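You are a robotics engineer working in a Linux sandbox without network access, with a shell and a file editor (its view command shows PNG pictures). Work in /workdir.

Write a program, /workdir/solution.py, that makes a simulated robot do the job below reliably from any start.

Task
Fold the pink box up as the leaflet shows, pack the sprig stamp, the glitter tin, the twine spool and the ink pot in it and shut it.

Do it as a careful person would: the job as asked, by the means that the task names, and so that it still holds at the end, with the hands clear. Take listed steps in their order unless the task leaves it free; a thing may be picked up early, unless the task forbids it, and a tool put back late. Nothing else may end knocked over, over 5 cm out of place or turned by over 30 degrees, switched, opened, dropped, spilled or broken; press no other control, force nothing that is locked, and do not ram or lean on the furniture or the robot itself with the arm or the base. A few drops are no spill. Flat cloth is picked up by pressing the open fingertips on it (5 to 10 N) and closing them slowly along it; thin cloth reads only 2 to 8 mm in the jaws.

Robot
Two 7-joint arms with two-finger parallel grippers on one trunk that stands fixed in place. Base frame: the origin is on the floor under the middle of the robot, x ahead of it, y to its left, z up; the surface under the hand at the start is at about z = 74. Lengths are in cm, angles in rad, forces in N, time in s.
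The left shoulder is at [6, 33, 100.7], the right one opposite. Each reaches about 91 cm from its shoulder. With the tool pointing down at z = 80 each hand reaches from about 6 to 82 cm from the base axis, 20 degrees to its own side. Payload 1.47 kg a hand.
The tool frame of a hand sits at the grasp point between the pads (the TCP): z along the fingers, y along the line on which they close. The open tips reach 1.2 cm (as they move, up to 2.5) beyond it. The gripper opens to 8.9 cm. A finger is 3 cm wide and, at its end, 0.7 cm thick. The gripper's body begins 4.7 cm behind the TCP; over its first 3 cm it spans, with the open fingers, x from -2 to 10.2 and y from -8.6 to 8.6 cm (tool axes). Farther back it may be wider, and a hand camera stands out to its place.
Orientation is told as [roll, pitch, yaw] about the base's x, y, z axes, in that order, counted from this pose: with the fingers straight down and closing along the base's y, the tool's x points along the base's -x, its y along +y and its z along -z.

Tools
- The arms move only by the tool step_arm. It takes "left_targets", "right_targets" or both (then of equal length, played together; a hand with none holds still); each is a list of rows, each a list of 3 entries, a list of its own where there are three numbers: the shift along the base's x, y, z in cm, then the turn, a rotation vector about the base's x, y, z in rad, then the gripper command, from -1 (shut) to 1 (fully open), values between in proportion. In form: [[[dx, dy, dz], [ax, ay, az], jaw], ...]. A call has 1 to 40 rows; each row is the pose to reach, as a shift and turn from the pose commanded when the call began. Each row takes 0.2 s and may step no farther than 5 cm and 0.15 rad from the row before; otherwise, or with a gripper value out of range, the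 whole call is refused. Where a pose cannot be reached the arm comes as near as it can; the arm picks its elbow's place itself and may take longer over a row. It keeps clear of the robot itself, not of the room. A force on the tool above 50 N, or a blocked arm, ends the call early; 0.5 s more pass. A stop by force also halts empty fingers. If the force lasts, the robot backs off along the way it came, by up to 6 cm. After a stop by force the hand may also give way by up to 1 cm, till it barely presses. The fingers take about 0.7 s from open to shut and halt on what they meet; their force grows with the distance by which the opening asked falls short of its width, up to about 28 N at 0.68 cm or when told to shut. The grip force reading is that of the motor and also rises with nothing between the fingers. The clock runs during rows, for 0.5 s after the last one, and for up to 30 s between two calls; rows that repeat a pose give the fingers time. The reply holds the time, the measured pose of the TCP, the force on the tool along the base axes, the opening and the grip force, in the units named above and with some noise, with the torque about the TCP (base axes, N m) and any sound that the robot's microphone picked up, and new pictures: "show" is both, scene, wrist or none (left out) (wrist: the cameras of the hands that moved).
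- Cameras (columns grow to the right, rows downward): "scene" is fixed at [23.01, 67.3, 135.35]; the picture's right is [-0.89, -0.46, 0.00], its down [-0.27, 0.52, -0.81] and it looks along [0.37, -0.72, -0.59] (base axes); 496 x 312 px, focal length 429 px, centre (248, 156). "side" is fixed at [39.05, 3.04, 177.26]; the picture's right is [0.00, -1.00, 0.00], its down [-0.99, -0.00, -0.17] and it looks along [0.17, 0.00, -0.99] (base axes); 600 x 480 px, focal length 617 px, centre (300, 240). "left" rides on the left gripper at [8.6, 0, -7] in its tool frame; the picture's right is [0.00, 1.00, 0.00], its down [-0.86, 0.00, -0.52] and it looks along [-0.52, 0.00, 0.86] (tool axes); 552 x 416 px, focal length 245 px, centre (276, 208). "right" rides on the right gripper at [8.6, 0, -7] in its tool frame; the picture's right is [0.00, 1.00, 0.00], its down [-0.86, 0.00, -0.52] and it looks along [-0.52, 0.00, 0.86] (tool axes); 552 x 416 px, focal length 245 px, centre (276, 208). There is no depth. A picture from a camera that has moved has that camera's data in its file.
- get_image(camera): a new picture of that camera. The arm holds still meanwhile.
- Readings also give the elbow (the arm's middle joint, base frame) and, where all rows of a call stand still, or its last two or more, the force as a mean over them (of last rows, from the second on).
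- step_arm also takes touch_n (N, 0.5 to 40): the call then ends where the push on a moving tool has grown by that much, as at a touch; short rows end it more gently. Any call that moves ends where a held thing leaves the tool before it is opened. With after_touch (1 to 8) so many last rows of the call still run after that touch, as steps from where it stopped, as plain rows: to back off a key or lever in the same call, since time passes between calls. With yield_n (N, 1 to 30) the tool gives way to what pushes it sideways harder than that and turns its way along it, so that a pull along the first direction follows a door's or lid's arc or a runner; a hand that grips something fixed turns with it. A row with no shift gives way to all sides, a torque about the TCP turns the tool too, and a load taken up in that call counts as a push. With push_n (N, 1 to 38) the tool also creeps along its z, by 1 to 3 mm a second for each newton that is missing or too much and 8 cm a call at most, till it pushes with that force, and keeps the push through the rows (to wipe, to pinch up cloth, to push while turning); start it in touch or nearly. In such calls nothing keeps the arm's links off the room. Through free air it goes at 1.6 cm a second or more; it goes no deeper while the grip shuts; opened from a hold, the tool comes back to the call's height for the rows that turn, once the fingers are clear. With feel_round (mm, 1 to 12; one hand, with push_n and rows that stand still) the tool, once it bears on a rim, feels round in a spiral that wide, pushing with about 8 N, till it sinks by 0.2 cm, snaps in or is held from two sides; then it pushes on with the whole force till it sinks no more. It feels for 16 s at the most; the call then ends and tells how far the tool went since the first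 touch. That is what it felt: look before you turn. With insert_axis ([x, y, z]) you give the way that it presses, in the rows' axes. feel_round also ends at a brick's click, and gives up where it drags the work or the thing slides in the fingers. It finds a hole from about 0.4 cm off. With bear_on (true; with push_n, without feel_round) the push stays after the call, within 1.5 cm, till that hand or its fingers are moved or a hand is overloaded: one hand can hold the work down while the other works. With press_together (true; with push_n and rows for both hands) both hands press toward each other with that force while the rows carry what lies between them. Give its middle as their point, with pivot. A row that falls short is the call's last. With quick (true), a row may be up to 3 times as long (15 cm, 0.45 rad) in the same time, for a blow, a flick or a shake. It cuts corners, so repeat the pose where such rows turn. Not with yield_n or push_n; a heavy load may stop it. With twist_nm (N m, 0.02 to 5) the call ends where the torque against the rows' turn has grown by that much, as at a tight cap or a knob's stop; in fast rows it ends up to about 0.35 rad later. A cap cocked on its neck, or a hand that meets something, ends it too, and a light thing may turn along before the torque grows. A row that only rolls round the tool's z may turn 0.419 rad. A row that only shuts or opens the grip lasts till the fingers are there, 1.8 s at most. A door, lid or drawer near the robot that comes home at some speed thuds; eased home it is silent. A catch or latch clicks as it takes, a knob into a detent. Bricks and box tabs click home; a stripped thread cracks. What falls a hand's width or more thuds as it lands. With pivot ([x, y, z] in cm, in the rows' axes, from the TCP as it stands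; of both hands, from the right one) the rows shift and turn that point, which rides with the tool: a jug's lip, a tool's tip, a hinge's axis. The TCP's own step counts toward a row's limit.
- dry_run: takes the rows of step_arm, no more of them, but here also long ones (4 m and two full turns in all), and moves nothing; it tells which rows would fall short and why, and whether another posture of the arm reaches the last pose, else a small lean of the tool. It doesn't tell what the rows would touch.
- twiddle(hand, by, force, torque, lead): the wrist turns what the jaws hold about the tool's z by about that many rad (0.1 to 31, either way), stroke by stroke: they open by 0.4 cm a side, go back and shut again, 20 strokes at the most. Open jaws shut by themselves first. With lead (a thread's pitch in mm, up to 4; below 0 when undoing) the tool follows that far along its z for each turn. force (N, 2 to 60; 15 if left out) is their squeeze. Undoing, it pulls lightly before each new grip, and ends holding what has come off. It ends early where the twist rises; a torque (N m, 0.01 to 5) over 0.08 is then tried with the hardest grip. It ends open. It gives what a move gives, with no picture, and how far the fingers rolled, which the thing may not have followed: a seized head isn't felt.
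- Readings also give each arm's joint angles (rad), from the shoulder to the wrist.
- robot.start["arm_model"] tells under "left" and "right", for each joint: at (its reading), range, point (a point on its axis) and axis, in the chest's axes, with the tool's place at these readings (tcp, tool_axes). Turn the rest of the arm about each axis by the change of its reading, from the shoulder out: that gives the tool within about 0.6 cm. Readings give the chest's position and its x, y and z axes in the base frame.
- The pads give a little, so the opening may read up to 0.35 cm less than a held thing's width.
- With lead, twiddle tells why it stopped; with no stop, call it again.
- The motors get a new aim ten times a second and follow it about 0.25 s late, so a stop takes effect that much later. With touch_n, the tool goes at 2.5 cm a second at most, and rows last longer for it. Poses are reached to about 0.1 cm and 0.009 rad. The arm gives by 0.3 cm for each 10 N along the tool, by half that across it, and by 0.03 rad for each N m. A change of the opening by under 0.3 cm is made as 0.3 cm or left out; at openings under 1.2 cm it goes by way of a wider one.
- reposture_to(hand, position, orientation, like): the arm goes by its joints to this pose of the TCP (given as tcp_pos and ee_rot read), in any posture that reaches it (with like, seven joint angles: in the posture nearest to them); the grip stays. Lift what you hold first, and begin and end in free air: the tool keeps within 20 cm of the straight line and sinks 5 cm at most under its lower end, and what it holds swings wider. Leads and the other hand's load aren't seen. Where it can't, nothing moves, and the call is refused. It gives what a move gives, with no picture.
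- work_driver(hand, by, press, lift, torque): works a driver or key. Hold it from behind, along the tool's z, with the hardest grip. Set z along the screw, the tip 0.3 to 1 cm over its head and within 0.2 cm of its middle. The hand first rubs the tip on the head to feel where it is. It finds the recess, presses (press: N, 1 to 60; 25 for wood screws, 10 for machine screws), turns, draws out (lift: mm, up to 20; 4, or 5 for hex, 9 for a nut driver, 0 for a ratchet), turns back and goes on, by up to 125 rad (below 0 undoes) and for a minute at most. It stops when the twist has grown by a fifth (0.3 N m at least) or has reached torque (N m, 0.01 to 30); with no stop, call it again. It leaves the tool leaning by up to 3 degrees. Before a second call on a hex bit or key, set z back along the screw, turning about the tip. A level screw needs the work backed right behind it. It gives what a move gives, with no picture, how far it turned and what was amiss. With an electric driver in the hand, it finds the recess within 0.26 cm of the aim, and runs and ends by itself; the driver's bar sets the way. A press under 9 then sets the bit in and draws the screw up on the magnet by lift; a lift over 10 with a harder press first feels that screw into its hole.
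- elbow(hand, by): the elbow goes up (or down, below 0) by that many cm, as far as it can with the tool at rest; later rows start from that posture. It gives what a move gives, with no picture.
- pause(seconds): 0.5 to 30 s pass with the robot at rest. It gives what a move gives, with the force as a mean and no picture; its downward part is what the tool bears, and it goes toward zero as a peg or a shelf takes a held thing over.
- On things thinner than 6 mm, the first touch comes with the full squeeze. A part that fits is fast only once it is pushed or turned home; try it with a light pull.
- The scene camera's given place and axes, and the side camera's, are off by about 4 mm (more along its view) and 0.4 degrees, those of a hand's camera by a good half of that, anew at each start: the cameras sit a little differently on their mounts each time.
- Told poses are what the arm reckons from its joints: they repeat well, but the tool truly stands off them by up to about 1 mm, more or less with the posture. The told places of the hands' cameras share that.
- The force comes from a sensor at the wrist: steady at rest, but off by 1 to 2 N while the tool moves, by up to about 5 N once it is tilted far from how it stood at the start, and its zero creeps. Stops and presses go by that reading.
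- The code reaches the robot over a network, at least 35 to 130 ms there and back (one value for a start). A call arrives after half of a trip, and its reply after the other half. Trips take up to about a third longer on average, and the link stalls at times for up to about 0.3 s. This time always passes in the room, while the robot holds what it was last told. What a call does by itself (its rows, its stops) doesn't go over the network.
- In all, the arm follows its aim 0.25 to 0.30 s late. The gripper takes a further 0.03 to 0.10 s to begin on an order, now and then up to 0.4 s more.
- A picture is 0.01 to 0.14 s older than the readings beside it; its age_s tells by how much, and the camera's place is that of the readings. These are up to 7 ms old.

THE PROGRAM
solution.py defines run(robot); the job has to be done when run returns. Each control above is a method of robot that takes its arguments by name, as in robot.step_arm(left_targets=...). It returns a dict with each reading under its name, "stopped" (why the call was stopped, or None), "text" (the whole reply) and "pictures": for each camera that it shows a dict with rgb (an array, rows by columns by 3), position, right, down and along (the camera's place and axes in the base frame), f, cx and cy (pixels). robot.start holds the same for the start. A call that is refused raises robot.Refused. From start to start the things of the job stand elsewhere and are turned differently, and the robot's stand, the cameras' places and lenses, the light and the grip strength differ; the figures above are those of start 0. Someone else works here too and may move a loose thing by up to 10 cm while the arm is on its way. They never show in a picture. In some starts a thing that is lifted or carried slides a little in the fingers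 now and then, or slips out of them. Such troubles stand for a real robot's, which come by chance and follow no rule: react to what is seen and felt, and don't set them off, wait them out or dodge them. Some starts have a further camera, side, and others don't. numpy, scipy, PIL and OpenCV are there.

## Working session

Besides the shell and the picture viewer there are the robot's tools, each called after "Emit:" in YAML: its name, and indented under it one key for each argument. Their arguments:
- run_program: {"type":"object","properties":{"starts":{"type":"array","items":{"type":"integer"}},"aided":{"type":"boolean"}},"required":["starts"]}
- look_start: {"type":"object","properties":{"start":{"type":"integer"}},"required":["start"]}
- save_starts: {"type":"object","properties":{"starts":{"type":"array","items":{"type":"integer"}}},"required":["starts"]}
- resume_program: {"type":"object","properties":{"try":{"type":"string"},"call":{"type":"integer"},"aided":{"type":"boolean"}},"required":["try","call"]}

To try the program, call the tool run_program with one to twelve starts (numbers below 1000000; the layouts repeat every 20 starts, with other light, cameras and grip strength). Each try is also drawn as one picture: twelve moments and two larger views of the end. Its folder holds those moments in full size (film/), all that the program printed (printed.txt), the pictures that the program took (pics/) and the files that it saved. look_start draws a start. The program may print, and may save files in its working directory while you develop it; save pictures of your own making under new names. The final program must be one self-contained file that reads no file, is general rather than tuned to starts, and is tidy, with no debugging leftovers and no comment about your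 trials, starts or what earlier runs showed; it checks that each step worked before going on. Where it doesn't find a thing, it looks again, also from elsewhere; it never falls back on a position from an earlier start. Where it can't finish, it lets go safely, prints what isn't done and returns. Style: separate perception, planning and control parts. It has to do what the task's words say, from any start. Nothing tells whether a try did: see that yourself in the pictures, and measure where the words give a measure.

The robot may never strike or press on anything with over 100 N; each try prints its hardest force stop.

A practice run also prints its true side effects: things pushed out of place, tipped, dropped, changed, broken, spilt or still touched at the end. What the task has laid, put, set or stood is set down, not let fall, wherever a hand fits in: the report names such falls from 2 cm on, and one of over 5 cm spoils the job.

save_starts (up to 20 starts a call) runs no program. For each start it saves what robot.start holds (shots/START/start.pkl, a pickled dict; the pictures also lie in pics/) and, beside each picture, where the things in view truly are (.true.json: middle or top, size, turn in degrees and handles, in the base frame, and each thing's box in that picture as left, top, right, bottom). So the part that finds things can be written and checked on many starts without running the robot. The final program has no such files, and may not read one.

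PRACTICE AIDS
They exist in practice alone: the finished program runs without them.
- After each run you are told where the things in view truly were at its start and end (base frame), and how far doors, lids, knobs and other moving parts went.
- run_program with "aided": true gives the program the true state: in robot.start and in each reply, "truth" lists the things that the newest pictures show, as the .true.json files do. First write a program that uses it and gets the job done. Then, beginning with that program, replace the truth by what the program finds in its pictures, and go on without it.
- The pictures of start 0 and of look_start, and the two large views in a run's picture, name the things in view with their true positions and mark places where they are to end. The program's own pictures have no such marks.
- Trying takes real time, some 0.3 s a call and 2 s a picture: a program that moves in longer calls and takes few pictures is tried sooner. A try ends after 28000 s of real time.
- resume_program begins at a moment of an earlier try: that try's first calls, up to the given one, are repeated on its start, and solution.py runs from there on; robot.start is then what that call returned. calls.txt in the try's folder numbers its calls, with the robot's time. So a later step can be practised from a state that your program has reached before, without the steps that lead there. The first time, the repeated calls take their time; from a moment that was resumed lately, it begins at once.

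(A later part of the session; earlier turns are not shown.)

```bash
cd /workdir && cat src/g_items.py | head -420
```

```text
class Carrier:
    """Picks the items up and sets them down."""
    CARRY_HEIGHT, OVER_WALL = 2.9, 5.6

    def __init__(self, bench):
        self.bench, self.arms = bench, bench.arms
        self.held = None
        self.way_back = []

    def choose_grasp(self, item):
        """A hand and a grasp that reach the item; the hand on its side is asked first."""
        bench = self.bench
        obstacles = bench.obstacles(without=item)
        for hand in sorted(HANDS, key=lambda each: -HANDS[each] * item.position[1]):
            bench.rest(*(other for other in HANDS if other != hand))
            for grasp in grasp_choices(hand, item, self.arms.shoulder(hand), obstacles)[:40]:
                way = travel_path(hand, self.arms.aim[hand], grasp_pose(grasp, item.position, 2.4, 6), obstacles)
                if self.arms.reaches(hand, way + [grasp_pose(grasp, item.position + vec(1, 0, 0), 2.4)]):
                    return hand, grasp
        raise Setback(f'no grasp reaches the {item.name}')

    def pick(self, item):
        """Takes an item after a last look from above it. Returns the hand, the item as then seen, and the grasp."""
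        bench, arms = self.bench, self.arms
        hand, grasp = self.choose_grasp(item)
        bench.travel(hand, grasp_pose(grasp, item.position, OPEN, 6))
        seen = [other for other in find_items([bench.eyes.view(hand)], bench.room)
                if np.linalg.norm(other.position - item.position) < 2.5]
        if not seen:
            raise Setback(f'the {item.name} is not where it was')
        bench.items = [other for other in bench.items if other is not item]
        if not ITEMS[item.name].round:
            grasp = grasp._replace(yaw=grasp.yaw + wrap(seen[0].yaw - item.yaw, 90))
        item = item._replace(position=seen[0].position, yaw=seen[0].yaw)
        arms.glide({hand: [grasp_pose(grasp, item.position, 2.4, height) for height in (6, 6, 4, 2.8)]})
        if arms.move(hand, [grasp_pose(grasp, item.position, 2.4)], touch=8):
            raise Setback(f'the fingers met something at the {item.name}')
        arms.move(hand, [grasp_pose(grasp, item.position, slack) for slack in (1.2, 0.4, -1.2, -1.2, -1.2)])
        if abs(arms.pose(hand).opening - grasp.width + 0.15) > 0.7:
            arms.move(hand, [grasp_pose(grasp, item.position, 2.4)] * 3)
            raise Setback(f'the fingers did not close on the {item.name}')
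        self.held, self.way_back = hand, []
        self.carry(hand, [grasp_pose(grasp, item.position, -1.2, height) for height in (0.8, self.CARRY_HEIGHT)])
        return hand, item, grasp

    def carry(self, hand, path):
        width = self.arms.pose(hand).opening
        self.arms.glide({hand: path}, holding=True)
        if self.arms.pose(hand).opening < width - 0.8:
            raise Setback('the item has slipped out')

    def set_down(self, hand, grasp, place, slack):
        """Lowers the held item until it bears on what is under it, and lets go."""
        arms = self.arms
        arms.move(hand, [grasp_pose(grasp, place, -1.2, -0.3)], touch=3, holding=True)
        height = arms.pose(hand).position[2] - grasp_pose(grasp, place).position[2]
        if height > 1.5:
            self.carry(hand, [grasp_pose(grasp, place, -1.2, height + 1)])
            raise Setback('the item met something on its way down')
        height = max(height, 0.0)
        arms.move(hand, [grasp_pose(grasp, place, slack, height)] * 3)
        self.held = None
        arms.glide({hand: [grasp_pose(grasp, place, slack, height + up) for up in (1.5, 4, 7)]})

    def park(self, hand, item, grasp, goal):
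        """Sets the held item down at a free place that is out of the work's way."""
        bench = self.bench
        for place in parking_places(hand, item, bench.items, bench.room, bench.box, goal)[:40:2]:
            for turn in (0, 30, 60, -30):
                turned = grasp._replace(yaw=grasp.yaw + turn * HANDS[hand])
                down = grasp_pose(turned, place, 2.0)
                way = carry_path(hand, self.arms.aim[hand], grasp_pose(turned, place, -1.2, self.CARRY_HEIGHT),
                                 bench.obstacles())
                if bench.obstacles().clearance([down]) > 1 and self.arms.reaches(hand, way + [down]):
                    self.carry(hand, way)
                    self.set_down(hand, turned, place, 2.0)
                    bench.items.append(item._replace(position=place, yaw=item.yaw + turn * HANDS[hand]))
                    return
        raise Setback(f'there is no free place for the {item.name}')

    def clear_for(self, goal):
        """Parks the items that lie where the box is to go or the hands have to work."""
        bench = self.bench
        for item in sorted(bench.items, key=lambda each: -abs(each.position[1])):
            if is_in_the_way(item, bench.box, goal):
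                self.park(*self.pick(item), goal)

    def stow(self, hand, item, grasp):
        """Takes the held item low to the tray's side, then over the wall to its slot."""
        bench = self.bench
        front = hand == bench.front_hand
        bench.look(bench.lid_hand if front else bench.front_hand, sweep('back wall', 88, 24), drift=1.0)
        box = bench.box
        u, v = free_slot(box, item, bench.items)
        grasp = grasp._replace(yaw=box['yaw'] + 180 * front)
        gate = box.to_world((u, -14, 0) if front else (-16, min(v, 0), 0))
        self.carry(hand, carry_path(hand, self.arms.aim[hand], grasp_pose(grasp, gate, -1.2, self.CARRY_HEIGHT),
                                    bench.obstacles()))
        bench.look(bench.lid_hand if front else bench.front_hand, drift=0.3)
        slot = bench.box.to_world((u, v, CARD))
        corners = [self.arms.aim[hand], grasp_pose(grasp, gate, -1.2, self.OVER_WALL),
                   grasp_pose(grasp, slot, -1.2, self.OVER_WALL - CARD)]
        if not self.arms.reaches(hand, through(hand, corners) + [grasp_pose(grasp, slot)]):
            raise Setback(f'the {hand} hand does not reach into the tray')
        self.way_back = corners[::-1]
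        self.carry(hand, through(hand, corners))
        self.set_down(hand, grasp, slot, 0.9)

    def pack(self):
        """Packs the items in turn until all are seen in the tray. One that needs a tilted hand is fetched nearer."""
        bench = self.bench
        for _ in range(3 * len(ITEMS)):
            bench.survey(sweep('back wall', 88, 24))
            loose = [item for item in bench.items if not in_tray(bench.box, item)]
            if not loose:
                bench.packed = True
                return
            hand, item, grasp = self.pick(min(loose, key=lambda each: list(ITEMS).index(each.name)))
            if grasp.tilt:
                self.park(hand, item, grasp, bench.box)
            else:
                self.stow(hand, item, grasp)
        raise Setback('the items do not stay in the tray')

    def let_go(self):
        """Takes a held item back out of the tray, and sets it down on the table under it."""
        hand, self.held = self.held, None
        if hand and self.arms.pose(hand).opening > 2.9:
            if self.way_back:
                self.arms.move(hand, self.way_back)
            pose = self.arms.aim[hand]
            self.arms.move(hand, [shifted(pose, UP * (TABLE_Z + 2.2 - pose.position[2]))], touch=3)
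            self.arms.move(hand, [self.arms.aim[hand]._replace(opening=self.arms.pose(hand).opening + 1)] * 3)
```

```bash
cd /workdir && wc -l runs/094_start120/calls.txt && grep -n -i -E "stop|held|thud|sound" runs/094_start120/calls.txt | cut -c1-300 | tail -30; sed -n '385,440p' runs/094_start120/calls.txt | cut -c1-200
```

```text
478 runs/094_start120/calls.txt
385 851.9 s step_arm
386 853.1 s step_arm
387 854.5 s step_arm
388 854.5 s dry_run
389 858.3 s step_arm
390 858.4 s get_image
391 858.5 s get_image
392 859.0 s dry_run
393 862.2 s step_arm
394 862.2 s get_image
395 864.5 s step_arm
396 866.2 s step_arm
397 868.3 s step_arm
398 869.5 s step_arm
399 869.6 s get_image
400 871.6 s step_arm
401 871.6 s get_image
402 871.8 s dry_run
403 873.9 s step_arm
404 877.1 s step_arm
405 878.3 s step_arm
406 879.6 s step_arm
407 879.7 s dry_run
408 883.3 s step_arm
409 883.4 s get_image
410 883.4 s get_image
411 883.9 s dry_run
412 887.5 s step_arm
413 887.5 s get_image
414 889.7 s step_arm
415 891.4 s step_arm
416 893.4 s step_arm
417 894.6 s step_arm
418 894.6 s get_image
419 900.7 s step_arm
420 900.8 s get_image
421 900.9 s dry_run
422 902.7 s step_arm
423 905.8 s step_arm
424 907.0 s step_arm
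425 908.4 s step_arm
426 908.5 s dry_run
427 912.2 s step_arm
428 912.3 s get_image
429 912.4 s get_image
430 912.8 s dry_run
431 915.6 s step_arm
432 915.7 s get_image
433 917.9 s step_arm
434 919.6 s step_arm
435 921.8 s step_arm
436 923.0 s step_arm
437 923.0 s get_image
438 925.0 s step_arm
439 925.0 s get_image
440 925.2 s dry_run
```

```bash
cd /workdir && sed -n '335,385p' runs/094_start120/calls.txt | cut -c1-200 | paste - - - ; ls runs/094_start120/pics/*.png | tail -70 | xargs -n1 basename | paste - - - - - - - -; cat dev/mont.py
```

```text
335 744.0 s get_image	336 744.0 s get_image	337 749.9 s step_arm
338 750.0 s get_image	339 754.3 s step_arm	340 756.5 s step_arm
341 758.4 s step_arm	342 758.6 s dry_run	343 764.1 s step_arm
344 764.2 s get_image	345 764.3 s get_image	346 770.3 s step_arm
347 770.3 s get_image	348 774.8 s step_arm	349 780.4 s step_arm
350 787.6 s step_arm	351 800.1 s pause	352 802.9 s step_arm
353 804.9 s step_arm	354 805.0 s dry_run	355 805.0 s dry_run
356 810.6 s step_arm	357 810.6 s get_image	358 810.7 s get_image
359 811.1 s get_image	360 811.2 s get_image	361 811.6 s dry_run
362 815.4 s step_arm	363 815.4 s get_image	364 817.6 s step_arm
365 819.4 s step_arm	366 821.5 s step_arm	367 822.9 s step_arm
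368 824.9 s step_arm	369 825.0 s dry_run	370 828.7 s step_arm
371 828.8 s get_image	372 828.9 s get_image	373 829.3 s dry_run
374 833.1 s step_arm	375 833.1 s get_image	376 835.3 s step_arm
377 837.0 s step_arm	378 839.0 s step_arm	379 840.2 s step_arm
380 840.3 s get_image	381 846.3 s step_arm	382 846.4 s get_image
383 846.6 s dry_run	384 848.7 s step_arm	385 851.9 s step_arm
207_left.png	210_left.png	221_left.png	225_left.png	228_left.png	237_right.png	243_left.png	249_left.png
252_left.png	260_left.png	263_left.png	292_left.png	295_left.png	299_left.png	300_right.png	302_left.png
308_left.png	309_right.png	311_left.png	320_left.png	321_right.png	325_right.png	336_right.png	343_right.png
349_right.png	357_right.png	363_right.png	369_right.png	377_right.png	382_left.png	383_right.png	385_left.png
392_left.png	393_right.png	395_left.png	406_left.png	407_right.png	408_left.png	409_right.png	412_right.png
420_left.png	421_right.png	424_right.png	429_left.png	431_left.png	440_left.png	441_right.png	444_left.png
449_right.png	451_right.png	459_left.png	460_right.png	463_right.png	469_left.png	471_left.png	479_left.png
480_right.png	483_left.png	488_right.png	490_right.png	500_left.png	501_right.png	502_left.png	503_right.png
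506_left.png	514_left.png	517_left.png	526_left.png	527_right.png	529_left.png		
import sys
from PIL import Image, ImageDraw
def mont(out, files, cols=3, w=500):
    ims=[Image.open(f).convert('RGB') for f in files]
    ims=[i.resize((w,int(i.size[1]*w/i.size[0])),Image.LANCZOS) for i in ims]
    h=max(i.size[1] for i in ims)
    W=Image.new('RGB',(w*min(cols,len(ims)),h*((len(ims)+cols-1)//cols)))
    for k,i in enumerate(ims):
        ImageDraw.Draw(i).text((4,2),files[k].split('/')[-1][:-4],fill=(255,255,0),font_size=16,stroke_width=1,stroke_fill=(0,0,0))
        W.paste(i,(w*(k%cols),h*(k//cols)))
    W.save(out)
if __name__=='__main__': mont('/workdir/v/m.png',sys.argv[3:],int(sys.argv[1]),int(sys.argv[2]))
```

```bash
cd /workdir && P=runs/094_start120/pics; python3 dev/mont.py 3 450 $P/412_right.png $P/420_left.png $P/421_right.png $P/424_right.png $P/429_left.png $P/431_left.png
```

```text
(no output)
```

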